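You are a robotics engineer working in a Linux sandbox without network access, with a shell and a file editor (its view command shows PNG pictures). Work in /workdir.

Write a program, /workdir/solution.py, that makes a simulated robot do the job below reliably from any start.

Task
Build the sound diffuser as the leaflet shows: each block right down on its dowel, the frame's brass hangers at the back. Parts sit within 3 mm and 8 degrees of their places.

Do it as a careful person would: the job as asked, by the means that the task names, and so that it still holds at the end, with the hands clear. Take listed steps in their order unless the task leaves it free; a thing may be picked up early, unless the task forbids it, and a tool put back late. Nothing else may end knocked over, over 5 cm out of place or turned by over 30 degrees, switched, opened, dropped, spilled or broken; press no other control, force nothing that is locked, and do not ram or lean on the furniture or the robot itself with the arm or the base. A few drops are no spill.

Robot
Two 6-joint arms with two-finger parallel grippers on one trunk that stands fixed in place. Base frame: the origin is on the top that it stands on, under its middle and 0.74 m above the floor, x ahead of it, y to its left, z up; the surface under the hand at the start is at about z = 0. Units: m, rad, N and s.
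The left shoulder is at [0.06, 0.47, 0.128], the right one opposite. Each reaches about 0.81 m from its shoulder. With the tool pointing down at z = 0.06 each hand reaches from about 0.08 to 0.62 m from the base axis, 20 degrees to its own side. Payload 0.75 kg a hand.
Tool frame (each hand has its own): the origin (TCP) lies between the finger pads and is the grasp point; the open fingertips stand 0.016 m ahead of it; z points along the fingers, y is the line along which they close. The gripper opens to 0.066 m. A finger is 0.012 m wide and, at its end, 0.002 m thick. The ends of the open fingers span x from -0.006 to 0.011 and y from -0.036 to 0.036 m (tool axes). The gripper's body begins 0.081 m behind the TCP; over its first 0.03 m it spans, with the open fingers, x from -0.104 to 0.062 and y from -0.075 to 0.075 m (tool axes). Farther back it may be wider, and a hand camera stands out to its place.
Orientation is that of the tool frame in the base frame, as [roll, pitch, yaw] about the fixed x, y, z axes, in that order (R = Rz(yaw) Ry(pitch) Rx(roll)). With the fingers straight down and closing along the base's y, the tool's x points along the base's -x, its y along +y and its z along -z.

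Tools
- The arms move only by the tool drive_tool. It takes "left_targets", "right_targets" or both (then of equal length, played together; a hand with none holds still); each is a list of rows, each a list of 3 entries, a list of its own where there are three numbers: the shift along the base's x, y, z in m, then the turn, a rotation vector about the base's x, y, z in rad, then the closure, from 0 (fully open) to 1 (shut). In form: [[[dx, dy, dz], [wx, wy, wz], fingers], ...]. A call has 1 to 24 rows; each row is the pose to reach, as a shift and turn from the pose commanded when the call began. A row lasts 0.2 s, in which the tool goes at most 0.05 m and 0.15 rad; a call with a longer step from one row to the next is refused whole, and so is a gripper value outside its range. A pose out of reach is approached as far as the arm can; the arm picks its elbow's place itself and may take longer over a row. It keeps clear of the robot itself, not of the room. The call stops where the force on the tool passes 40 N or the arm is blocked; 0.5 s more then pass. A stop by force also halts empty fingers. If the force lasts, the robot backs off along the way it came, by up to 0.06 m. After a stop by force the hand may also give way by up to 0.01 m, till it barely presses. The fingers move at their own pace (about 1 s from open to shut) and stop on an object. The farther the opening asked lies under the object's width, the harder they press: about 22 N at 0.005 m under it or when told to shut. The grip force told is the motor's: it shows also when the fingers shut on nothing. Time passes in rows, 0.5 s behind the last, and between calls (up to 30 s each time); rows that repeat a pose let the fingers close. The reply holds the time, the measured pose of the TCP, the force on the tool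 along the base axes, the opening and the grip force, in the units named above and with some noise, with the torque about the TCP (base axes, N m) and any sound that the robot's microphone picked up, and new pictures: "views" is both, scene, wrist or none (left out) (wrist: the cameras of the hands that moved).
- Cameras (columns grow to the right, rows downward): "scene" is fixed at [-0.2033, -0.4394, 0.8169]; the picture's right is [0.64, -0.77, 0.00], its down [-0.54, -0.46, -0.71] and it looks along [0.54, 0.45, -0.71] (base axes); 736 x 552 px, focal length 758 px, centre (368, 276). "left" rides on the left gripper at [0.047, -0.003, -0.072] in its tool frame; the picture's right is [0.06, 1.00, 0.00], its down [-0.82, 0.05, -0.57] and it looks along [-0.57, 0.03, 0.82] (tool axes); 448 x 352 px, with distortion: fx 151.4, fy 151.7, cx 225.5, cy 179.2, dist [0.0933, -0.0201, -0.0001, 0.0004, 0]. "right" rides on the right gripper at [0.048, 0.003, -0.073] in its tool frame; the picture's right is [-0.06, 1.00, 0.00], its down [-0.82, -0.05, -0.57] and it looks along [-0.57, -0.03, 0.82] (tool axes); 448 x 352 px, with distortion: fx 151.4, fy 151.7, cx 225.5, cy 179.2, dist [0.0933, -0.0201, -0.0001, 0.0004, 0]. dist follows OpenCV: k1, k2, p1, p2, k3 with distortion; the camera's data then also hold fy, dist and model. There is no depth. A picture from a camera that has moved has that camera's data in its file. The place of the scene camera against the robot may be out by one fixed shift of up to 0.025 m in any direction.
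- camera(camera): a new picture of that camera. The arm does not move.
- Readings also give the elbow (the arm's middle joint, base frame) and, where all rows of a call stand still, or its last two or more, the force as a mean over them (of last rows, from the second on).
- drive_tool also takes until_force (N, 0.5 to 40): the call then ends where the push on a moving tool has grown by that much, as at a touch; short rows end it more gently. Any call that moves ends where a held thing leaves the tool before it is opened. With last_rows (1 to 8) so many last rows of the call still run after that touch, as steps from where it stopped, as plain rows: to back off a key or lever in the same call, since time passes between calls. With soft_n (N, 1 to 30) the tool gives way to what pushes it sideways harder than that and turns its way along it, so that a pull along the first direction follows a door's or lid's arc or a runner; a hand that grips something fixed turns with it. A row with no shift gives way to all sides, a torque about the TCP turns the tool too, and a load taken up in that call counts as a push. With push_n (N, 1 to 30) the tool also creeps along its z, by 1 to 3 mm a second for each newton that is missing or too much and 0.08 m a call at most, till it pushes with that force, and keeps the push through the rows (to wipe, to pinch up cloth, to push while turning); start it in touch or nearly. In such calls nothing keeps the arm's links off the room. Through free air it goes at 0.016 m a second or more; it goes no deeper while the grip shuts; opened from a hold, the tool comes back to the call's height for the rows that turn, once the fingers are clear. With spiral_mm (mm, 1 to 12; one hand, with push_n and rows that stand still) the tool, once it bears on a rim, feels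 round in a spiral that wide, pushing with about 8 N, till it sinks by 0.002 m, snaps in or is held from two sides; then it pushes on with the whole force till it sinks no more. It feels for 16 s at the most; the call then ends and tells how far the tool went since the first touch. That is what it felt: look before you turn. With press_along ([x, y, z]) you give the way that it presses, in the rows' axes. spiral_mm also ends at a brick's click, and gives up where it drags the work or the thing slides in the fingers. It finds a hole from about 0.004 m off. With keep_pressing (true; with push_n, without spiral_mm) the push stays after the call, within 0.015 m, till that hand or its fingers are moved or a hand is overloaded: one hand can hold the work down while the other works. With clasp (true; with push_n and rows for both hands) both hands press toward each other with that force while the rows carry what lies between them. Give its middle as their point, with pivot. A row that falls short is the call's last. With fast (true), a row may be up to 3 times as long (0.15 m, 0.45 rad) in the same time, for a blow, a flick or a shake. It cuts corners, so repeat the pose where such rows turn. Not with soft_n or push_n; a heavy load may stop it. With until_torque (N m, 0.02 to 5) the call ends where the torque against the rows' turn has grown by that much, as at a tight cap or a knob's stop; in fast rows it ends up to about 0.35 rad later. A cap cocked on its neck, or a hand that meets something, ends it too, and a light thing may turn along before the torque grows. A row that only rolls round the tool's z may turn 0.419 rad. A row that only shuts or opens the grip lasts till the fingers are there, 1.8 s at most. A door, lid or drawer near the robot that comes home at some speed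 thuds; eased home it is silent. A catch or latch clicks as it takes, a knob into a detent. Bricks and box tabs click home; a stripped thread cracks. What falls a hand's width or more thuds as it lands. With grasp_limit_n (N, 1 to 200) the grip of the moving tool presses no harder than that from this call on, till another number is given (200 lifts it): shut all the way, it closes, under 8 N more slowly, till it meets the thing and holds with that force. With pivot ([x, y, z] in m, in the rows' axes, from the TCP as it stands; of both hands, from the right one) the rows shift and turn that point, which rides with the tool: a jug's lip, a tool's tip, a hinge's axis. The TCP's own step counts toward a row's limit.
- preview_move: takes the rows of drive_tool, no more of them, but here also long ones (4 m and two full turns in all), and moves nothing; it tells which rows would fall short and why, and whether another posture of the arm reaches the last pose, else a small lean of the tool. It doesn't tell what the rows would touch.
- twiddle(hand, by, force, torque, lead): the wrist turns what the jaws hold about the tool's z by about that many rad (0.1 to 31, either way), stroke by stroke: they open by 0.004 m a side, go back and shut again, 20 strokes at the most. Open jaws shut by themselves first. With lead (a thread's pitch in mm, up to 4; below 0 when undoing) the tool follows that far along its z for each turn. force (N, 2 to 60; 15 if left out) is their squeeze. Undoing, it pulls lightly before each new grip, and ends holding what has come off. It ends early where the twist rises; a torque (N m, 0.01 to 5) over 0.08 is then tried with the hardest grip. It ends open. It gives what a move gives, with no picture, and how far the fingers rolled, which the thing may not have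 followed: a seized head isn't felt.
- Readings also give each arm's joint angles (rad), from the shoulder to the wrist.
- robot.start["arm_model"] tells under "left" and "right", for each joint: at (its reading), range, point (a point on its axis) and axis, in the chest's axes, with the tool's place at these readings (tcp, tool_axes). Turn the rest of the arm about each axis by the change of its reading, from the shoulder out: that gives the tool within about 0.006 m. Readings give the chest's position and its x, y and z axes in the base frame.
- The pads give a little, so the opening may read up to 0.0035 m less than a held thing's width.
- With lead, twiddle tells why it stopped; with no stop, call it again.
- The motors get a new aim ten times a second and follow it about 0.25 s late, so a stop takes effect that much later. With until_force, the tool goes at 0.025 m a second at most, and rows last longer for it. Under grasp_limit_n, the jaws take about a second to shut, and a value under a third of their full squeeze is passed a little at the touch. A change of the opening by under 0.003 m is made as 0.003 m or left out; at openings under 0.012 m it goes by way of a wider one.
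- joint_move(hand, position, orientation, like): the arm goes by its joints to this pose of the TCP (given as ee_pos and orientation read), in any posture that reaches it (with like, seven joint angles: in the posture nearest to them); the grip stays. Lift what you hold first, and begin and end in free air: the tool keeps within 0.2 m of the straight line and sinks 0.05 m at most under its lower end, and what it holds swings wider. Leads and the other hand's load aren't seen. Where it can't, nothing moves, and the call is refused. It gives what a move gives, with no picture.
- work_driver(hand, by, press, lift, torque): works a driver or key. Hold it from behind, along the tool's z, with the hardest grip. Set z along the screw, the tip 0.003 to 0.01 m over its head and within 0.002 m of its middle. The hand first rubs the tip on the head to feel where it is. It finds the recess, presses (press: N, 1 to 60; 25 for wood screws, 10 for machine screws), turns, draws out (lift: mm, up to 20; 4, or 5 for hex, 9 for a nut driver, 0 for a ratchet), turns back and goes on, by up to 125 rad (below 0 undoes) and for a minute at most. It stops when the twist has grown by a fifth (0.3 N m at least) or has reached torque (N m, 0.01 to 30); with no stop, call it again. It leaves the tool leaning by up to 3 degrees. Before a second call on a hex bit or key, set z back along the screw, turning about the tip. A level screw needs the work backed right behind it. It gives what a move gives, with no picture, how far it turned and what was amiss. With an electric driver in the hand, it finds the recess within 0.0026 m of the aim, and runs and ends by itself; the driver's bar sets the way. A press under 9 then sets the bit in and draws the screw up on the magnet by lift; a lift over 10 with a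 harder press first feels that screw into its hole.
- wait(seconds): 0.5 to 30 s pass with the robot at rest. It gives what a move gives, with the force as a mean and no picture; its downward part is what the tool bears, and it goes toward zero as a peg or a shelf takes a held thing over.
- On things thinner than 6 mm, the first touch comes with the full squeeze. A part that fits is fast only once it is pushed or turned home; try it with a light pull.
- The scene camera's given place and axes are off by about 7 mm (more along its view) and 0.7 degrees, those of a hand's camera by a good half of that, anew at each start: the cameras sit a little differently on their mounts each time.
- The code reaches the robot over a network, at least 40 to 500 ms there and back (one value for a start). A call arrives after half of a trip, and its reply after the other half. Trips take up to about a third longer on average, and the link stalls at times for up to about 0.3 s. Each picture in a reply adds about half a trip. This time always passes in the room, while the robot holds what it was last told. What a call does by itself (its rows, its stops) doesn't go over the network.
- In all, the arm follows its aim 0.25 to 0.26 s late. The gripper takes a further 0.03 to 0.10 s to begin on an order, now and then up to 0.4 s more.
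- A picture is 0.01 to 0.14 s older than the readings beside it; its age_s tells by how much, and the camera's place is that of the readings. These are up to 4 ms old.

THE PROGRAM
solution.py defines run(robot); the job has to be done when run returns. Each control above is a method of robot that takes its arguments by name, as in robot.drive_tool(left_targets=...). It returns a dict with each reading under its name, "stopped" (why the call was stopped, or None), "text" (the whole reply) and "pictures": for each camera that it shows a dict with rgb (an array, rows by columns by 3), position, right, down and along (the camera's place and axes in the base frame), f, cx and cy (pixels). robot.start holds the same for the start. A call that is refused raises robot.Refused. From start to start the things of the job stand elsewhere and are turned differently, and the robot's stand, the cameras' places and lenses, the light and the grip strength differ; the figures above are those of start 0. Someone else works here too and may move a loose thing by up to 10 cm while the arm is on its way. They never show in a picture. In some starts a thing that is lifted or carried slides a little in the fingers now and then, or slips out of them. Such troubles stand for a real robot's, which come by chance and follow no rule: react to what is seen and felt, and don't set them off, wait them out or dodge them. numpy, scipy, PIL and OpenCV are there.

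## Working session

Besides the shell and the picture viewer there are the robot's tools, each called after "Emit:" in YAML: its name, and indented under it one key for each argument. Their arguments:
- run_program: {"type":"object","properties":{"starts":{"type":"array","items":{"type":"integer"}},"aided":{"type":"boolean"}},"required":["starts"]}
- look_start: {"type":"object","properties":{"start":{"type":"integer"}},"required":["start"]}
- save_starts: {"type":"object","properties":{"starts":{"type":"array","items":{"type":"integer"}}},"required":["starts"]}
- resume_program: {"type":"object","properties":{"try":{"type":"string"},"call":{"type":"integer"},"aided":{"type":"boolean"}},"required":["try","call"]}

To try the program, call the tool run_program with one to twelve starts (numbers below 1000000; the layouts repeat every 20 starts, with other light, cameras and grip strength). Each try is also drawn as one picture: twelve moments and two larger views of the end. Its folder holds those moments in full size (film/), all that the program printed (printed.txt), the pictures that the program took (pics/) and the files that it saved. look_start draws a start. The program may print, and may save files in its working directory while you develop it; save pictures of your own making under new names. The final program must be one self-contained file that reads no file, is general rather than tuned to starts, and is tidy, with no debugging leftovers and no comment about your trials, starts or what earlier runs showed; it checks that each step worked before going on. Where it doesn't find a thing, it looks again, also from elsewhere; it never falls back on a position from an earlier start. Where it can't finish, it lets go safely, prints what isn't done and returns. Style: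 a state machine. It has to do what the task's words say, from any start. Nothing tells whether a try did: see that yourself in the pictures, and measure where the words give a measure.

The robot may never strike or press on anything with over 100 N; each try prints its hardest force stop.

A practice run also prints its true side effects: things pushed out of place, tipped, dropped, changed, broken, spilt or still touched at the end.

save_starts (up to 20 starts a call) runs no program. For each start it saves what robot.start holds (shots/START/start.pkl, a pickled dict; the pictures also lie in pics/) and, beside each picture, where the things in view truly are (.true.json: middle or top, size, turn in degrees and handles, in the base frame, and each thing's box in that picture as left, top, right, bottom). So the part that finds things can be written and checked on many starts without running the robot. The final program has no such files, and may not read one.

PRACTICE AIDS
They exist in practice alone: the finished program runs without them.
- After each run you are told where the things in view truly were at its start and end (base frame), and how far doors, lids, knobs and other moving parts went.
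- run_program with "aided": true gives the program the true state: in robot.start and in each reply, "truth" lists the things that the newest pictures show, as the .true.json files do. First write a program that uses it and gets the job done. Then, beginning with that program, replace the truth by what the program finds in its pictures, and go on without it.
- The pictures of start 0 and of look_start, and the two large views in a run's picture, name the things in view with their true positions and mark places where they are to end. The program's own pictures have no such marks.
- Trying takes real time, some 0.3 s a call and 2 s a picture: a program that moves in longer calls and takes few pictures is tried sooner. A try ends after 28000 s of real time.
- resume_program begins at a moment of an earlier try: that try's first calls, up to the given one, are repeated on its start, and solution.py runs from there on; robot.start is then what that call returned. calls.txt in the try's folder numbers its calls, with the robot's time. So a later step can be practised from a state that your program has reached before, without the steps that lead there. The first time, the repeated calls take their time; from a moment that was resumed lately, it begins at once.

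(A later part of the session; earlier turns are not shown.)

```bash
cd /workdir; cat src/00_head.py src/10_things.py src/20_picture.py
```

```text
"""Builds the sound diffuser: eighteen blocks go on the dowels of a frame, shortest first.

The arms' readings are only roughly true, so all fine work is done by sight. Each picture of a hand
camera is matched against the edges of the frame, the blocks and the fingers, and one Kalman filter
keeps the places of the things together with the errors of the arms and of the cameras' mounts.
"""
import itertools

import cv2
import numpy as np
from scipy.spatial.transform import Rotation

# The kinds of block in the order of the leaflet's steps, and its view from above (back row first).
SHORT, MEDIUM, LONG, EXTRA = range(4)
NAMES = ("short", "medium", "long", "extra long")
LENGTHS = (0.030, 0.055, 0.080, 0.105)
LEAFLET = ((EXTRA, MEDIUM, LONG, SHORT, EXTRA, MEDIUM),
           (SHORT, LONG, EXTRA, MEDIUM, SHORT, LONG),
           (MEDIUM, EXTRA, SHORT, LONG, MEDIUM, SHORT))

# Colours: those of the four kinds (bare wood looks like a short block), then the frame's, then any.
WOOD, GREY, ANY = SHORT, 4, 5

# Sizes of the parts in m. The frame's x runs along its rows, its y towards the hangers.
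HALF, BEVEL = 0.019, 0.00015
PITCH = 0.0391
FRAME_OUTER = np.array([0.1299, 0.0711])
FRAME_INNER = np.array([0.1180, 0.0593])
FLOOR_Z, RIM_Z = 0.015, 0.025
DOWEL, DOWEL_RADIUS = 0.016, 0.0038
TRAY_Z, TRAY_RIM = 0.004, 0.012

# The outline of a finger in tool axes, y counted from its pad: knuckle, both corners of the tip, root.
FINGER = np.array([[0.0174, 0.0212, -0.0277], [0.0087, 0.0002, 0.0179],
                   [-0.0011, -0.0002, 0.0169], [-0.0243, 0.0063, -0.0453]])
FULL_OPENING = 0.066

DEG = np.pi / 180
UP = np.array([0.0, 0.0, 1.0])


# ---------------------------------------------------------------- poses

def turn(vector):
    """The rotation matrix of a rotation vector."""
    return cv2.Rodrigues(np.asarray(vector, float))[0]


def pose(rotation=None, place=None):
    matrix = np.eye(4)
    if rotation is not None:
        matrix[:3, :3] = rotation
    if place is not None:
        matrix[:3, 3] = place
    return matrix


def upright(x, y, z, yaw):
    return pose(turn(UP * yaw), (x, y, z))


def inverse(matrix):
    return pose(matrix[:3, :3].T, -matrix[:3, :3].T @ matrix[:3, 3])


def carry(matrix, points):
    return points @ matrix[:3, :3].T + matrix[:3, 3]


def nudged(matrix, step):
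    """The pose shifted by step[:3] and turned about its own origin by step[3:]."""
    return pose(turn(step[3:]) @ matrix[:3, :3], matrix[:3, 3] + step[:3])


def raised(matrix, height):
    return pose(None, UP * height) @ matrix


def gap(goal, matrix):
    """The step by which matrix has to be nudged to become goal."""
    spin = Rotation.from_matrix(goal[:3, :3] @ matrix[:3, :3].T).as_rotvec()
    return np.r_[goal[:3, 3] - matrix[:3, 3], spin]


def yaw_of(matrix):
    return np.arctan2(matrix[1, 0] - matrix[0, 1], matrix[0, 0] + matrix[1, 1])


def tilt_of(matrix):
    return np.arccos(np.clip(matrix[2, 2], -1, 1))


def wrapped(angle, period=2 * np.pi):
    return (angle + period / 2) % period - period / 2


def length(vectors):
    return np.linalg.norm(vectors, axis=-1)


def pairs(items):
    return list(zip(items, items[1:]))


def unit(vectors):
    return vectors / (length(vectors)[..., None] + 1e-12)


def spread(shift, spin):
    """Six standard deviations of a pose from those of its place and of its turn."""
    return np.r_[np.broadcast_to(shift, 3), np.broadcast_to(spin, 3)]


def twist_map(axes, origin):
    """Maps a step in these axes and about this origin to a step in base axes about the base's origin."""
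    matrix = np.zeros((6, 6))
    matrix[:3, :3] = matrix[3:, 3:] = axes
    matrix[:3, 3:] = np.cross(origin, axes.T).T
    return matrix


# ---------------------------------------------------------------- the things

def along(start, end, count):
    """Points spread over a line, clear of its ends, and the line's direction at each."""
    start, end = np.asarray(start, float), np.asarray(end, float)
    shares = (np.arange(count)[:, None] + 1) / (count + 1)
    return start + shares * (end - start), np.tile(unit(end - start), (count, 1))


def box(half_x, half_y, bottom, top):
    return np.array([-half_x, -half_y, bottom]), np.array([half_x, half_y, top])


def lattice(*ranges):
    return np.array(list(itertools.product(*(np.linspace(*each) for each in ranges))))


def box_edges(low, high, spacing):
    """Points on the twelve edges of a box, with the edge's direction and its two faces' normals."""
    points, directions, normals = [], [], []
    for axis in range(3):
        others = [other for other in range(3) if other != axis]
        count = max(3, round((high[axis] - low[axis]) / spacing))
        for signs in itertools.product((-1, 1), repeat=2):
            start, end = np.array(low), np.array(high)
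            for other, sign in zip(others, signs):
                start[other] = end[other] = high[other] if sign > 0 else low[other]
            line = along(start, end, count)
            points.append(line[0])
            directions.append(line[1])
            normals.append(np.tile(np.eye(3)[others] * np.array(signs)[:, None], (count, 1, 1)))
    return np.vstack(points), np.vstack(directions), np.vstack(normals)


class Thing:
    """A rigid thing. Its pose is kept in the axes of its parent: the base (None), the frame or an arm."""

    def __init__(self):
        self.local = None       # None while its place is not known
        self.parent = None
        self.slot = None        # its six numbers in the filter
        self.match = None       # the share of its edges found in the last picture; None if out of view

    @property
    def pose(self):
        return self.local if self.parent is None else self.parent.pose @ self.local

    @property
    def place(self):
        return self.pose[:3, 3]


class Fixture(Thing):
    """Something that only stands in the way."""
    colour = ANY

    def __init__(self, local, *boxes):
        super().__init__()
        self.local, self.boxes = local, boxes


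class Block(Thing):
    """A block. Its origin is the mouth of its hole, and z runs up its length."""

    def __init__(self, kind):
        super().__init__()
        self.kind = self.colour = kind
        self.length = LENGTHS[kind]
        self.boxes = [box(HALF - BEVEL, HALF - BEVEL, BEVEL, self.length - BEVEL)]
        self.edges = box_edges(*self.boxes[0], 0.004)[:2]

    @property
    def middle(self):
        return carry(self.pose, UP * self.length / 2)

    def flipped(self, at):
        """The pose in which the block fills the same place with its ends swapped."""
        return at @ pose(turn((np.pi, 0, 0)), UP * self.length)

    def marks(self):
        """Few points for a coarse search: on the edges, and on the faces with their normals and colours."""
        low, high = self.boxes[0]
        points, normals = [], []
        for axis, sign in itertools.product(range(3), (-1, 1)):
            for shares in itertools.product((0.2, 0.8), repeat=2):
                points.append(low + (high - low) * np.insert(shares, axis, (sign + 1) / 2))
                normals.append(np.eye(3)[axis] * sign)
        return box_edges(low, high, 0.016), (np.array(points), np.array(normals), np.full(len(points), self.kind))


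CELLS = list(itertools.product(range(3), range(6)))


def cell_place(cell):
    """The foot of a cell's dowel in the frame's axes."""
    return np.array([(cell[1] - 2.5) * PITCH, (1 - cell[0]) * PITCH, FLOOR_Z])


def rectangle(half, z, spacing):
    corners = [(half[0] * x, half[1] * y, z) for x, y in ((-1, -1), (1, -1), (1, 1), (-1, 1), (-1, -1))]
    lines = [along(a, b, round(length(np.subtract(b, a)) / spacing)) for a, b in zip(corners, corners[1:])]
    return np.vstack([line[0] for line in lines]), np.vstack([line[1] for line in lines])


class Frame(Thing):
    """The frame. Its origin lies on the table under the middle of the dowels."""
    colour = GREY

    def __init__(self):
        super().__init__()
        self.seated = {}
        (a, b), (c, d) = FRAME_OUTER, FRAME_INNER
        self.boxes = [(np.array(low), np.array(high)) for low, high in (
            ((-a, -b, 0), (a, b, FLOOR_Z)), ((-a, -b, 0), (a, -d, RIM_Z)), ((-a, d, 0), (a, b, RIM_Z)),
            ((-a, -b, 0), (-c, b, RIM_Z)), ((c, -b, 0), (a, b, RIM_Z)))]
        rings = [rectangle(half, z, 0.006) for half, z in (
            (FRAME_OUTER, RIM_Z), (FRAME_INNER, RIM_Z), (FRAME_INNER, FLOOR_Z))]
        self.edges = np.vstack([ring[0] for ring in rings]), np.vstack([ring[1] for ring in rings])
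        angles = np.arange(32) * np.pi / 16
        circle = np.c_[np.cos(angles), np.sin(angles), 0 * angles]
        self.dowel = np.vstack([circle * DOWEL_RADIUS, circle * DOWEL_RADIUS + UP * (DOWEL - 0.0017),
                                circle * (DOWEL_RADIUS - 0.0007) + UP * DOWEL])

    def marks(self):
        """Like a block's marks, and with the tops of the blocks that the frame holds."""
        rings = [rectangle(FRAME_OUTER, RIM_Z, 0.015), rectangle(FRAME_INNER, RIM_Z, 0.02)]
        points = list(rectangle((FRAME_OUTER + FRAME_INNER) / 2, RIM_Z, 0.04)[0])
        colours = [GREY] * len(points)
        for cell in CELLS:
            foot, block = cell_place(cell), self.seated.get(cell)
            if block:
                ring = rectangle((HALF, HALF), block.length, 0.02)
                rings.append((ring[0] + foot, ring[1]))
                points += list(ring[0] * (0.6, 0.6, 1) + foot)
                colours += [block.kind] * len(ring[0])
            else:
                points += [foot + UP * (DOWEL - 0.002)] * 3 + [foot + (0.014, 0.014, 0)]
                colours += [WOOD] * 3 + [GREY]
        lines = np.vstack([ring[0] for ring in rings]), np.vstack([ring[1] for ring in rings])
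        return ((*lines, np.tile(UP, (len(lines[0]), 2, 1))),
                (np.array(points), np.tile(UP, (len(points), 1)), np.array(colours)))


def cast(things, origin, targets):
    """Casts rays through the targets. Gives for each ray the share of the way to its first hit, the
    number of the thing that it hits (or -1) and a label of the face."""
    nearest = np.full(len(targets), np.inf)
    owners = np.full(len(targets), -1)
    faces = np.zeros(len(targets), int)
    rays = targets - origin
    directions = unit(rays)
    for number, thing in enumerate(things):
        back = inverse(thing.pose)
        start = carry(back, origin)
        for low, high in thing.boxes:
            middle = ((low + high) / 2 - start) @ back[:3, :3]
            near = np.flatnonzero((directions @ middle) ** 2 > middle @ middle - length(high - low) ** 2 / 4)
            local = rays[near] @ back[:3, :3].T + 1e-12
            first, second = (low - start) / local, (high - start) / local
            entries = np.minimum(first, second)
            entry, axis = entries.max(1), entries.argmax(1)
            hit = (entry > 0) & (entry < np.maximum(first, second).min(1)) & (entry < nearest[near])
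            near, entry, axis = near[hit], entry[hit], axis[hit]
            plane = np.where(start[axis] < low[axis], low[axis], high[axis])
            nearest[near], owners[near] = entry, number
            faces[near] = (number + 1) * 100000 + axis * 10000 + np.round(plane * 1e4).astype(int)
    return nearest, owners, faces


def distance(points, at, boxes):
    """The least distance of the points from boxes that are given in the axes of a pose; below 0 inside."""
    low, high = np.transpose(boxes, (1, 0, 2))
    beyond = abs(carry(inverse(at), points)[:, None] - (low + high) / 2) - (high - low) / 2
    return (length(np.maximum(beyond, 0)) + np.minimum(beyond.max(-1), 0)).min()


# ---------------------------------------------------------------- pictures

def within(value, low, high, softness):
    """1 between the bounds, falling softly to 0 outside them."""
    return np.clip(1 - np.maximum(low - value, value - high) / softness, 0, 1)


def table_colour(rgb):
    """The colour of the bare table in a picture that shows much of it."""
    pixels = cv2.blur(rgb.astype(np.float32), (3, 3)).reshape(-1, 3) + 4
    red, blue = np.log(pixels[:, 0] / pixels[:, 1]), np.log(pixels[:, 2] / pixels[:, 1])
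    bright = (pixels[:, 1] > np.percentile(pixels[:, 1], 60)) & (red > -0.1) & (red < 0.4) & (blue > -0.75)
    return np.median(pixels[bright & (blue < np.percentile(blue[bright], 70))], axis=0)


class Picture:
    """A hand camera's picture with its lens, its edge strengths and a map of each colour."""

    def __init__(self, data, table):
        raw = data["rgb"].astype(np.float32)
        self.rgb = cv2.GaussianBlur(raw, (0, 0), 0.6)
        self.size = np.array(raw.shape[1::-1])
        self.focal = np.array([data["f"], data.get("fy", data["f"])])
        self.centre = np.array([data["cx"], data["cy"]])
        self.lens = np.array(data.get("dist", np.zeros(5)))
        smooth = cv2.GaussianBlur(raw, (0, 0), 1.0) + 4
        relative = np.log(smooth / table)
        red, blue = relative[..., 0] - relative[..., 1], relative[..., 2] - relative[..., 1]
        value = np.exp(relative[..., 1])
        shade = np.maximum(0, 0.65 - value)     # bare wood is warmer in the shade
        self.colours = np.dstack([
            within(red, -0.07, 0.09 + 0.45 * shade, 0.06) * within(blue, -0.32, 0.02, 0.07) * within(value, 0.2, 9, 0.1),
            within(red, 0.26, 2, 0.1) * within(blue, -2, -0.2, 0.14),
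            within(red, -3, -0.4, 0.15),
            within(red, 0.08, 0.5, 0.08) * within(blue, -0.2, 0.2, 0.12) * within(value, 0, 0.6, 0.15),
            within(red, -0.25, 0.02, 0.06) * within(blue, 0.1, 0.5, 0.07),
            np.ones_like(red)]).astype(np.float32)
        self.scale = (np.sqrt(cv2.GaussianBlur(raw.mean(2), (0, 0), 2.5) + 10) * 1.2).astype(np.float32)
        self.table = within(red, -0.07, 0.09, 0.06) * within(blue, -0.3, 0.04, 0.07) * within(value, 0.35, 9, 0.1)
        self.brass = within(red, -0.02, 0.3, 0.08) * within(blue, -3, -0.45, 0.15)
        self.paper = within(red, -0.25, 0.0, 0.06) * within(blue, 0.1, 0.5, 0.07) * within(value, 0.6, 9, 0.1)
        self.edge_maps = {}
        self.covered = np.zeros(raw.shape[:2], np.uint8)
        self.camera = np.eye(4)

    def project(self, points):
        """The pixels of points in base axes, and whether they lie in the picture."""
        local = (points - self.camera[:3, 3]) @ self.camera[:3, :3]
        depth = np.maximum(local[..., 2], 1e-4)
        x, y = local[..., 0] / depth, local[..., 1] / depth
        square = np.minimum(x * x + y * y, 3.2)
        k1, k2, p1, p2, k3 = self.lens
        radial = 1 + square * (k1 + square * (k2 + square * k3))
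        pixels = np.stack([x * radial + 2 * p1 * x * y + p2 * (square + 2 * x * x),
                           y * radial + p1 * (square + 2 * y * y) + 2 * p2 * x * y], -1) * self.focal + self.centre
        return pixels, (square < 3.2) & (pixels > 3).all(-1) & (pixels < self.size - 4).all(-1)

    def at(self, image, pixels, *channel):
        """The values of a map at the nearest pixels."""
        index = (np.clip(pixels, 0, self.size - 1) + 0.5).astype(int)
        return image[(index[..., 1], index[..., 0], *channel)]

    def across(self, points, directions):
        """For points on edges: pixel, whether it is in view, and the edge's normal in the picture."""
        pixels, inside = self.project(points)
        tangents = unit(self.project(points + directions * 1e-4)[0] - pixels)
        return pixels, inside, np.stack([-tangents[..., 1], tangents[..., 0]], -1)

    def peaks(self, pixels, normals, reach):
        """Looks across edges. Gives for each the offsets (px) and the strengths (0 to 1) of the steps."""
        offsets = np.arange(-np.ceil(reach) - 2, np.ceil(reach) + 2.1, 0.5)
        line = pixels[:, None] + offsets[:, None] * normals[:, None]
        sideways = (normals[:, ::-1] * (1, -1))[:, None]
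        profile = sum(cv2.remap(self.rgb, (line + k * sideways).astype(np.float32), None, cv2.INTER_LINEAR,
                                borderMode=cv2.BORDER_REPLICATE) for k in (-1, 0, 1)) / 3
        step = length(profile[:, 4:] + profile[:, 3:-1] - profile[:, 1:-3] - profile[:, :-4]) / 2
        before, here, after = step[:, :-2], step[:, 1:-1], step[:, 2:]
        fine = np.clip(0.25 * (before - after) / (before - 2 * here + after - 1e-6), -0.3, 0.3)
        contrast = here / self.at(self.scale, line[:, 3:-3])
        strength = np.where((here > before) & (here >= after), contrast ** 3 / (contrast ** 3 + 0.8), 0)
        return offsets[3:-3] + fine, strength

    def strength(self, pixels, normals, blur):
        """How much of an edge with the given normal there is near each pixel (0 to 1)."""
        if blur not in self.edge_maps:
            dx, dy = (cv2.Sobel(self.rgb, -1, *order) / self.scale[..., None] / 4 for order in ((1, 0), (0, 1)))
            xx, yy, xy = (dx * dx).sum(2), (dy * dy).sum(2), (dx * dy).sum(2)
            tensor = np.dstack([xx - yy, 2 * xy]) / (xx + yy + 1)[..., None]
            self.edge_maps[blur] = cv2.GaussianBlur(tensor, (0, 0), blur) * blur
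        tensor, x, y = self.at(self.edge_maps[blur], pixels), normals[..., 0], normals[..., 1]
        return np.clip(1.6 * (tensor[..., 0] * (x * x - y * y) + tensor[..., 1] * 2 * x * y), 0, 1)

    def spots(self):
        """The pixels of small spots that are lighter and warmer than what lies round them."""
        warmth = np.log(self.rgb + 4) @ np.array([2, 0, -1], np.float32)
        peak = cv2.GaussianBlur(warmth, (0, 0), 1.5) - cv2.medianBlur(cv2.GaussianBlur(warmth, (0, 0), 4.0), 5)
        return np.argwhere((peak == cv2.dilate(peak, np.ones((9, 9)))) & (peak > 0.05))[:, ::-1]

    def cover(self, outline):
        """Marks what lies behind an outline of points in base axes as hidden."""
        points = np.vstack([np.linspace(a, b, 12) for a, b in zip(outline, outline[1:])])
        pixels, inside = self.project(points)
        pixels = pixels[inside]
        side = 0 if pixels[0, 0] < self.centre[0] else self.size[0]
        bottom = self.size[1]
        polygon = np.vstack([(side, pixels[0, 1]), pixels, (pixels[-1, 0], bottom), (side, bottom)])
        cv2.fillPoly(self.covered, [polygon.round().astype(np.int32)], 1)
        cv2.polylines(self.covered, [polygon.round().astype(np.int32)], True, 1, 9)


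class Edges:
    """Points on the visible edges of one thing, and the steps in the picture near each."""

    def __init__(self, thing, picture, points, pixels, normals, sides):
        self.thing, self.pixels, self.normals, self.sides = thing, pixels, normals, sides
        slopes = np.stack([((picture.project(points + axis * 1e-5)[0] - pixels) * normals).sum(1) * 1e5
                           for axis in np.eye(3)], -1)
        self.rows = np.c_[slopes, np.cross(points, slopes)]
        self.middle = points.mean(0)
        self.offsets = self.strengths = self.motion = self.doubt = None

    def measure(self, picture, reach):
        self.offsets, self.strengths = picture.peaks(self.pixels, self.normals, reach)
        for sign, colours in zip((-1, 1), self.sides):
            beside = self.pixels[:, None] + (self.offsets + 2.2 * sign)[..., None] * self.normals[:, None]
            self.strengths = self.strengths * (0.3 + 0.7 * picture.at(picture.colours, beside, colours[:, None]))

    def nearest(self, expected, width):
        """The mean offset of the steps near the expected offsets, and how sure each is (0 to 1)."""
        weights = self.strengths * np.exp(-0.5 * ((self.offsets - expected[:, None]) / width[:, None]) ** 2)
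        total = weights.sum(1)
        return (weights * self.offsets).sum(1) / (total + 1e-9), total / (total + 0.15)

    def match(self):
        """The share of the points that lie on a step of the right colours."""
        return np.minimum(1, 2.5 * (self.strengths * (abs(self.offsets) < 1.0)).max(1)).mean()


def plain_edges(thing, things, picture, held):
    """The points on a thing's edges that the picture should show, clear of all other edges."""
    eye = picture.camera[:3, 3]
    points, directions = carry(thing.pose, thing.edges[0]), thing.edges[1] @ thing.pose[:3, :3].T
    pixels, keep, normals = picture.across(points, directions)
    keep &= length(np.cross(unit(points - eye), directions)) > 0.12
    if not held:
        keep &= picture.at(picture.covered, pixels) == 0
    points, directions, pixels, normals = points[keep], directions[keep], pixels[keep], normals[keep]
    sideways = unit(np.cross(points - eye, directions)) * 1e-4
    sideways /= ((picture.project(points + sideways)[0] - pixels) * normals).sum(1)[:, None]
    targets = points + np.array([-2.6, -0.05, 0.05, 2.6])[:, None, None] * sideways
    shares, owners, faces = (part.reshape(4, -1) for part in cast(things, eye, targets.reshape(-1, 3)))
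    keep = ((faces[0] == faces[1]) & (faces[2] == faces[3]) & (faces[1] != faces[2])
            & (abs(shares[1:3].min(0) - 1) < 0.01) & (owners[1:3] == things.index(thing)).any(0))
    colours = np.array([other.colour for other in things] + [ANY])
    return points[keep], pixels[keep], normals[keep], colours[owners[1:3, keep]]


def dowel_edges(frame, things, picture):
    """The points on the outlines of the free dowels that the picture should show."""
    feet = np.array([cell_place(cell) for cell in CELLS])
    points = carry(frame.pose, feet[:, None] + frame.dowel)
    pixels, inside = picture.project(points)
    lean = pixels[:, -32:].mean(1) - pixels[:, :32].mean(1)
    angles = np.arctan2(lean[:, 1], lean[:, 0])[:, None] + np.arange(8) * np.pi / 4
    normals = np.stack([np.cos(angles), np.sin(angles)], -1)
    index = np.arange(len(feet))[:, None], np.einsum("dkc,dvc->dkv", normals, pixels).argmax(2)
    points, pixels, normals = points[index].reshape(-1, 3), pixels[index].reshape(-1, 2), normals.reshape(-1, 2)
    keep = inside[index].ravel() & (picture.at(picture.covered, pixels) == 0)
    keep &= cast(things, picture.camera[:3, 3], points)[0] > 0.995
    return points[keep], pixels[keep], normals[keep], np.tile([[WOOD], [ANY]], keep.sum())


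def finger_outlines(opening, points=FINGER):
    """The outlines of both fingers in tool axes."""
    return [(points + (0, opening / 2, 0)) * (1, sign, 1) for sign in (-1, 1)]


def finger_lines(arm):
    """Points on the outlines of an arm's fingers, and the outline's direction at each, in base axes."""
    lines = [along(outline[k], outline[k + 1], count) for outline in finger_outlines(arm.opening)
             for k, count in enumerate((16, 3, 20))]
    points, directions = (np.vstack(part) for part in zip(*lines))
    return carry(arm.pose, points), directions @ arm.pose[:3, :3].T


def finger_edges(arm, picture):
    points, directions = finger_lines(arm)
    pixels, keep, normals = picture.across(points, directions)
    return points[keep], pixels[keep], normals[keep], np.full((2, keep.sum()), ANY)
```

```bash
cd /workdir; cat src/30_arm.py src/40_filter.py
```

```text
# ---------------------------------------------------------------- the arms

JOINTS = [0, 1, 3, 4, 5, 6]     # of the seven readings, those that move
# What is expected of the numbers behind the joints' trailing (see Arm.trailing), and their standard deviations.
TRAIL = np.r_[np.zeros(6), (2.3, 2.5, 4.5, 2.2, 2.8, 2.2), (23, 5), (48, 10, 50, 30), (0, 0, -5, 0, 0, 0)] * 1e-3
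TRAIL_DOUBT = np.r_[np.full(6, 6), (1, 2, 2, 1, 1, 1), (8, 8), (20, 30, 25, 35), (3, 3, 4, 10, 10, 10)] * 1e-3
SCATTER = spread(0.0006, 0.002)     # how far from its command the tool happens to land
IDLE = np.array([0.0007, 0.001, 0.001, 0.0012, 0.001, 0.0025])  # smaller turns of a joint are left out
DOWN = np.diag([-1.0, 1.0, -1.0])
WRIST = 0.2                     # from the wrist to the TCP
REACH = 0.594                   # from the shoulder to the wrist, short of a straight elbow


def pointing(yaw, lean):
    """The tool pointing down, but leaning so that its camera goes down and outwards."""
    return turn(UP * yaw) @ turn((0, -lean, 0)) @ DOWN


class Arm:
    """One arm: its chain, its readings, and what the filter has learnt of their errors."""
    parent = None

    def __init__(self, name, start):
        self.name = name
        model, chest = start["arm_model"][name], np.array(start["chest position"])
        self.zero = np.array(model["at"])[JOINTS]
        self.limits = np.array(model["range"])[JOINTS]
        self.points = np.array(model["point"])[JOINTS] + chest
        self.axes = unit(np.array(model["axis"])[JOINTS])
        self.home = pose(Rotation.from_matrix(np.array(model["tool_axes"]).T).as_matrix(), model["tcp"] + chest)
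        self.shoulder = self.points[1]
        self.side = np.sign(self.shoulder[1])
        self.bound = abs(self.shoulder[1]) + 0.06       # how far out to its side the elbow may go
        self.errors = np.zeros(9)       # six offsets of the joints, and the sag of three under their load
        self.slack = np.zeros(6)        # what these leave unexplained near the present pose
        self.mount = None               # the camera in tool axes
        self.table = None               # the table's colour to this camera
        self.slots = None
        self.registered = False         # whether its camera has seen the frame
        self.joints = self.zero
        self.opening = FULL_OPENING
        self.force = np.zeros(3)
        self.pose = np.eye(4)
        self.read(start)
        self.command = self.chain(self.joints)[0]       # the pose that the robot was last told
        if length(gap(pose(DOWN), self.command)[3:]) < 0.08:
            self.command[:3, :3] = DOWN
        self.closure = 0.0
        self.trail, self.trail_covariance = TRAIL, np.diag(TRAIL_DOUBT ** 2)
        self.heading = np.zeros(6)      # the way that each joint went last; 0 if it was left idle
        self.way = None                 # the postures at which the last move began and was to end

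    def chain(self, joints):
        """The tool's pose as the joints' readings give it, and how it changes with each joint."""
        link, axes, points = np.eye(4), [], []
        for axis, point, angle in zip(self.axes, self.points, joints - self.zero):
            axes.append(link[:3, :3] @ axis)
            points.append(carry(link, point))
            rotation = turn(axis * angle)
            link = link @ pose(rotation, point - rotation @ point)
        tool = link @ self.home
        return tool, np.r_[np.cross(axes, tool[:3, 3] - points).T, np.transpose(axes)]

    def loads(self, joints):
        """Maps the errors to the joints: each has an offset, and three sag with their lever."""
        levers = self.chain(joints)[1][2]
        return np.c_[np.eye(6), np.diag(levers)[:, [1, 2, 4]]]

    def true_chain(self, joints):
        """The tool's true pose at these readings, and how it changes with each joint."""
        tool, jacobian = self.chain(joints + self.loads(joints) @ self.errors)
        return nudged(tool, self.slack), jacobian

    def solve(self, goal, joints, chain):
        """The joints near the given ones at which a chain puts the tool at the goal, or None."""
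        for _ in range(25):
            tool, jacobian = chain(joints)
            step = gap(goal, tool)
            if abs(step).max() < 2e-6:
                return joints
            change = np.linalg.solve(jacobian.T @ jacobian + 1e-6 * np.eye(6), jacobian.T @ step)
            joints = joints + change * min(1, 0.5 / abs(change).max())
        return None

    def stretch(self, goal):
        """How far the wrist is from the shoulder with the tool at the goal."""
        return length(goal[:3, 3] - WRIST * goal[:3, 2] - self.shoulder)

    def elbow_out(self, joints):
        """How far out to the arm's side its elbow is."""
        rotation = turn(self.axes[0] * (joints - self.zero)[0]) @ turn(self.axes[1] * (joints - self.zero)[1])
        return (self.shoulder + rotation @ (self.points[2] - self.shoulder))[1] * self.side

    def posture(self, goal, joints=None):
        """The readings at which the tool truly is at the goal, elbow up, or None if it can't get there."""
        if self.stretch(goal) > REACH:
            return None
        bound = self.bound if joints is None else max(self.bound, self.elbow_out(joints))
        if joints is None:
            bearings = [np.arctan2(*(tool[:3, 3] - WRIST * tool[:3, 2] - self.shoulder)[1::-1])
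                        for tool in (self.home, goal)]
            swing = bearings[1] - bearings[0]
            roll = yaw_of(goal @ pose(self.home[:3, :3].T)) - swing
            joints = np.array([self.zero[0] + swing * np.sign(self.axes[0, 2]), 0.2, 1.4, 0.0, 1.5,
                               wrapped(self.zero[5] + roll * np.sign(self.axes[5, 2]))])
        joints = self.solve(goal, joints, self.true_chain)
        if joints is None or (joints < self.limits[:, 0] + 0.1).any() or (joints > self.limits[:, 1] - 0.1).any():
            return None
        return joints if self.elbow_out(joints) <= bound else None

    def line(self, goal, joints):
        """The postures on a straight way from the given one to the goal, or None."""
        start, path = self.true_chain(joints)[0], [joints]
        step = gap(goal, start)
        count = int(length(step[:3]) / 0.015 + length(step[3:]) / 0.2) + 1
        for share in np.arange(1, count + 1) / count:
            path.append(self.posture(nudged(start, step * share), path[-1]))
            if path[-1] is None:
                return None

    def traces(self, goals):
        """Whether the tool can go straight from each of the goals to the next."""
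        path = [self.posture(goals[0])]
        for goal in goals[1:]:
            path = None if path is None or path[-1] is None else self.line(goal, path[-1])
        return path is not None

    def trailing(self, joints, heading):
        """Maps the trail's numbers to how far each joint stays behind its command: a fixed part, friction,
        more friction and sag with the joint's lever, and an offset of the commanded pose as a whole."""
        tool, jacobian = self.chain(joints)
        levers, offset = np.diag(jacobian[2]), np.linalg.pinv(jacobian, 1e-3)
        return np.c_[np.eye(6), np.diag(heading), (abs(levers) * heading)[:, 1:3], levers[:, 1:5],
                     offset[:, :3], offset[:, 3:] @ tool[:3, :3]]

    def command_for(self, joints, heading=np.zeros(6)):
        """The command that takes the arm to a posture; with no heading it holds it there without a push."""
        return self.chain(joints + self.trailing(joints, heading) @ self.trail)[0]

    def commands(self, path, speed):
        """The poses to command row by row along a path of postures. The arm starts and ends gently, and
        each joint is led by as much as it trails."""
        steps = [gap(b, a) for a, b in pairs([self.chain(joints)[0] for joints in path])]
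        times = np.r_[0, np.cumsum([max(length(step[:3]), length(step[3:]) * 0.3) for step in steps])] / speed
        count = int(times[-1] + min(2.0, np.sqrt(3 * times[-1]))) + 1
        paces = np.minimum(np.minimum(np.arange(count), np.arange(count)[::-1]) + 1, 3)
        before, poses, idle = path[0], [], np.ptp(path, axis=0) < IDLE
        path, self.heading = np.where(idle, path[0], path), np.zeros(6)
        for time in np.cumsum(paces) / paces.sum() * times[-1]:
            joints = np.array([np.interp(time, times, column) for column in path.T])
            moved = abs(joints - before) > 4e-4
            self.heading = np.where(moved, np.sign(joints - before), self.heading)
            before = np.where(moved, joints, before)
            poses.append(self.command_for(joints, self.heading))
        return poses

    def learn_trail(self):
        """Learns how the joints trail from where the last move has ended. It must have ended freely."""
        start, goal = self.way
        way, moved = length(goal - start), self.heading != 0
        self.trail_covariance[:6, :6] += np.eye(6) * min(0.002, 0.002 * way) ** 2
        landing = np.linalg.pinv(self.chain(goal)[1], 1e-3) * SCATTER
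        noise = (landing @ landing.T + np.eye(6) * min(0.003, 0.001 + 0.004 * way) ** 2)[np.ix_(moved, moved)]
        rows = self.trailing(goal, self.heading)[moved]
        gain = self.trail_covariance @ rows.T @ np.linalg.inv(rows @ self.trail_covariance @ rows.T + noise)
        self.trail = self.trail + gain @ np.clip((goal - self.joints)[moved], -0.03, 0.03)
        self.trail_covariance -= gain @ rows @ self.trail_covariance

    def read(self, reply):
        told = pose(Rotation.from_euler("xyz", reply[self.name + "_orientation"]).as_matrix(),
                    reply[self.name + "_ee_pos"])
        coarse = np.array(reply[self.name + "_joint angles"])[JOINTS]
        tool, jacobian = self.chain(coarse)
        weights = 1 / spread(1e-4, 6e-4)
        self.joints = coarse + np.linalg.lstsq(np.r_[jacobian * weights[:, None], np.eye(6) / 1e-3],
                                               np.r_[gap(told, tool) * weights, np.zeros(6)], rcond=None)[0]
        self.opening = reply[self.name + "_opening"]
        self.force = np.array(reply[self.name + "_contact_force"])
        if self.mount is None:
            data = reply["pictures"][self.name]
            axes = Rotation.from_matrix(np.array([data["right"], data["down"], data["along"]]).T).as_matrix()
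            self.mount = inverse(told) @ pose(axes, data["position"])
        self.refresh()

    def refresh(self):
        self.pose = self.true_chain(self.joints)[0]

    @property
    def camera(self):
        return self.pose @ self.mount


# ---------------------------------------------------------------- the filter

SLACK = spread(0.0011, 0.2 * DEG)
SURE = 0.62                     # a thing is where it is thought to be if that share of its edges shows


def agreement(found):
    """The share of all these edges' points that the picture shows. Very few points count for less."""
    counts = np.array([len(edges.rows) for edges in found])
    return counts @ [edges.match() for edges in found] / max(counts.sum(), 20)


class Model:
    """All that is known of the arms and the things, with one covariance of its errors."""

    def __init__(self, arms):
        self.arms = arms
        self.frame = Frame()
        self.blocks = [Block(kind) for row in LEAFLET for kind in row]
        self.fixtures = [Fixture(pose(), box(0.05, 0.05, 0, 0.12), box(0.03, 0.03, 0, 0.3))] + [
            Fixture(upright(*arm.shoulder[:2], 0, 0), box(0.1, 0.1, 0, 0.02), box(0.055, 0.055, 0, 0.17))
            for arm in arms]
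        self.covariance = np.zeros((0, 0))
        for thing in [self.frame] + self.blocks:
            thing.slot = self.new_slot(np.zeros(6))
        for arm in arms:
            view = arm.mount[:3, 2]
            arm.slots = self.new_slot([0.025] * 6 + [0.02] * 3), self.new_slot(SLACK), self.new_slot(
                spread(0.003, 0.4 * DEG))
            shift = arm.slots[2][:3]
            self.covariance[np.ix_(shift, shift)] += np.outer(view, view) * 0.007 ** 2

    @property
    def things(self):
        """The things whose place is known."""
        return [thing for thing in [self.frame] + self.blocks if thing.local is not None]

    @property
    def lost(self):
        return [block for block in self.blocks if block.local is None]

    @property
    def loose(self):
        """The blocks that are known to be neither in the frame nor in a hand."""
        return [block for block in self.blocks if block.local is not None and block.parent is None]

    def new_slot(self, deviations):
        count = len(self.covariance)
        self.covariance = np.pad(self.covariance, (0, len(deviations)))
        slot = np.arange(count, len(self.covariance))
        self.covariance[slot, slot] = np.square(deviations)
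        return slot

    def put(self, thing, parent, local, deviations):
        """Enters a thing at a pose in its parent's axes, and forgets what was known of it."""
        self.covariance[thing.slot] = 0
        self.covariance[:, thing.slot] = 0
        self.covariance[thing.slot, thing.slot] = np.square(deviations)
        thing.parent, thing.local = parent, local

    def seat(self, block, cell, at):
        """Enters a block as sitting in a cell of the frame, at a pose in base axes."""
        self.put(block, self.frame, inverse(self.frame.pose) @ at, spread(0.001, 1 * DEG))
        self.frame.seated[cell] = block

    def lose(self, block):
        self.put(block, None, None, np.zeros(6))
        self.frame.seated = {cell: other for cell, other in self.frame.seated.items() if other is not block}

    def loosen(self, thing, deviations):
        self.covariance[thing.slot, thing.slot] += np.square(deviations)

    def read(self, reply):
        """Takes the arms' new readings. The slack fades with the way that an arm has gone."""
        for arm in self.arms:
            before = arm.pose
            arm.read(reply)
            way = gap(arm.pose, before)
            kept = np.exp(-length(way[:3]) / 0.25 - length(way[3:]) / 2.0)
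            slot = arm.slots[1]
            arm.slack = arm.slack * kept
            self.covariance[slot] *= kept
            self.covariance[:, slot] *= kept
            self.covariance[slot, slot] += (1 - kept ** 2) * SLACK ** 2
            arm.refresh()

    def motion(self, item):
        """Maps a change of the filter's numbers to the step of an arm's tool or of a thing."""
        matrix = np.zeros((6, len(self.covariance)))
        if isinstance(item, Arm):
            about = twist_map(np.eye(3), item.pose[:3, 3])
            matrix[:, item.slots[0]] = about @ item.true_chain(item.joints)[1] @ item.loads(item.joints)
            matrix[:, item.slots[1]] = about
        elif item.parent is None:
            matrix[:, item.slot] = twist_map(np.eye(3), item.place)
        else:
            matrix = self.motion(item.parent)
            matrix[:, item.slot] = twist_map(item.parent.pose[:3, :3], item.place)
        return matrix

    def saved(self):
        return ([(arm.errors, arm.slack, arm.mount) for arm in self.arms],
                [(thing.parent, thing.local) for thing in [self.frame] + self.blocks], self.covariance.copy())

    def restore(self, saved, change=None):
        """Sets all estimates to saved ones, plus a change of the filter's numbers."""
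        if change is None:
            change = np.zeros(len(self.covariance))
        for arm, (errors, slack, mount) in zip(self.arms, saved[0]):
            arm.errors, arm.slack = errors + change[arm.slots[0]], slack + change[arm.slots[1]]
            arm.mount = nudged(mount, change[arm.slots[2]])
            arm.refresh()
        for thing, (parent, local) in zip([self.frame] + self.blocks, saved[1]):
            thing.parent, thing.local = parent, None if local is None else nudged(local, change[thing.slot])
        self.covariance = saved[2].copy()

    def aim(self, arm, picture):
        """Gives the picture its camera's pose and marks what the hand hides."""
        picture.camera = arm.camera
        picture.covered[:] = 0
        picture.covered[-45:] = 1
        for outline in finger_outlines(arm.opening, np.vstack([FINGER[0] + (0, 0.05, 0), FINGER])):
            picture.cover(carry(arm.pose, outline))

    def seeing(self, arm):
        """Like motion, for the arm's camera."""
        matrix = self.motion(arm)
        matrix[:, arm.slots[2]] = twist_map(arm.pose[:3, :3], arm.camera[:3, 3])
        return matrix

    def sight(self, arm, thing, seen):
        """Takes in that a search has seen a thing at a pose, as the camera's present place would have it."""
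        corners = np.array(list(itertools.product(*zip(*thing.boxes[0]))))
        rays = unit(carry(inverse(arm.camera) @ seen, corners))
        saved, change = self.saved(), np.zeros(len(self.covariance))
        for _ in range(4):
            points = carry(thing.pose, corners)
            offsets = points - arm.camera[:3, 3]
            rows = np.vstack([(np.eye(3) - np.outer(unit(offset), unit(offset))) / length(offset)
                              @ np.c_[np.eye(3), np.cross(np.eye(3), point).T]
                              for offset, point in zip(offsets, points)]) @ (self.motion(thing) - self.seeing(arm))
            gains = [np.linalg.solve(rows @ self.covariance @ rows.T + noise ** 2 * np.eye(len(rows)),
                                     rows @ self.covariance).T for noise in (0.004, 0.025)]
            change = gains[0] @ ((rays @ arm.camera[:3, :3].T - unit(offsets)).ravel() + rows @ change)
            self.restore(saved, change)
        self.covariance = self.covariance - gains[1] @ rows @ self.covariance

    def edges(self, arm, picture, subjects):
        """The edges that the picture should show of the subjects: things, or the arm for its fingers."""
        self.aim(arm, picture)
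        things, found, seeing = self.things, [], self.seeing(arm)
        for subject in subjects:
            if subject is arm:
                parts = finger_edges(arm, picture)
            else:
                parts = plain_edges(subject, things, picture, subject.parent is arm)
            if subject is self.frame:
                more = dowel_edges(subject, things, picture)
                parts = [np.concatenate(pair, axis) for pair, axis in zip(zip(parts, more), (0, 0, 0, 1))]
            if len(parts[0]) >= 8:
                edges = Edges(subject, picture, *parts)
                edges.motion = self.motion(subject) - seeing
                rows = edges.rows @ edges.motion
                edges.doubt = np.sqrt(((rows @ self.covariance) * rows).sum(1))
                found.append(edges)
        return found

    def fit(self, arm, picture, subjects, widest=6.0):
        """Moves the estimates till the subjects' edges lie on the picture's. The search across the edges
        narrows from their uncertainty to under a pixel. Gives the edges and the new covariance."""
        saved, count = self.saved(), len(self.covariance)
        change, gain = np.zeros(count), np.eye(count)
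        for narrowing in ((1.3, 1.0, 0.75), (0.55, 0.4, 0.3), (0.2, 0.1, 0.0)):
            found, drawn = self.edges(arm, picture, subjects), change
            for edges in found:
                edges.doubt = np.minimum(edges.doubt, widest)
                edges.measure(picture, 2.5 + 2.5 * narrowing[0] * edges.doubt.max())
            for share in narrowing:
                information, pull = np.zeros((count, count)), np.zeros(count)
                for edges in found:
                    expected = edges.rows @ (edges.motion @ (change - drawn))
                    width = np.hypot(0.6, share * edges.doubt)
                    offsets, sure = edges.nearest(expected, width)
                    weighted = edges.rows.T * (sure / (0.8 * width) ** 2)
                    own = weighted @ edges.rows
                    about = twist_map(np.eye(3), edges.middle)
                    damping = np.linalg.inv(np.eye(6) + own @ about * spread(0.00012, 0.08 * DEG) ** 2 @ about.T)
                    information += edges.motion.T @ damping @ own @ edges.motion
                    pull += edges.motion.T @ damping @ weighted @ (offsets - expected)
                gain = np.linalg.inv(np.eye(count) + self.covariance @ information)
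                change = gain @ self.covariance @ (information @ change + pull)
            self.restore(saved, change)
        found = self.edges(arm, picture, subjects)
        for edges in found:
            edges.measure(picture, 2)
        covariance = gain @ self.covariance
        return found, (covariance + covariance.T) / 2

    def confirm(self, arm, picture, thing, widest):
        """Fits one thing alone, with all that sits in it. Gives the share of its edges that the picture shows."""
        parts = list(self.frame.seated.values()) if thing is self.frame else []
        found, self.covariance = self.fit(arm, picture, [thing] + parts, widest)
        return agreement(found)

    def watch(self, arm, picture):
        """Takes in a picture. Things that it does not show where they should be are left as they were."""
        subjects = [thing for thing in self.things if thing.parent in (None, self.frame, arm)]
        if arm.opening > 0.045 and not any(thing.parent is arm for thing in subjects):
            subjects.append(arm)
        tries, saved = [], self.saved()
        for looseness in (0, 3):
            self.restore(saved)
            self.covariance[arm.slots[1], arm.slots[1]] += (looseness * SLACK) ** 2
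            before = self.saved()
            found, covariance = self.fit(arm, picture, subjects)
            share = agreement([edges for edges in found if arm not in (edges.thing, edges.thing.parent)])
            tries.append((share - 0.03 * looseness, before, self.saved(), found, covariance))
            if share > 0.7:
                break
        _, before, after, found, covariance = max(tries, key=lambda each: each[0])
        self.restore(after)
        framed = [edges for edges in found if self.frame in (edges.thing, edges.thing.parent)]
        amiss = [edges for edges in found if edges.match() < 0.45 or edges in framed and agreement(framed) < 0.55]
        if amiss:
            self.restore(before)
            found, covariance = self.fit(arm, picture, [edges.thing for edges in found if edges not in amiss])
        self.covariance = covariance
        for thing in self.things:
            thing.match = None
        for edges in found + amiss:
            if edges.thing is not arm and len(edges.rows) >= 12:
                edges.thing.match = edges.match()
        self.frame.match = agreement(framed) if sum(len(edges.rows) for edges in framed) >= 40 else None
        return found + amiss
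```

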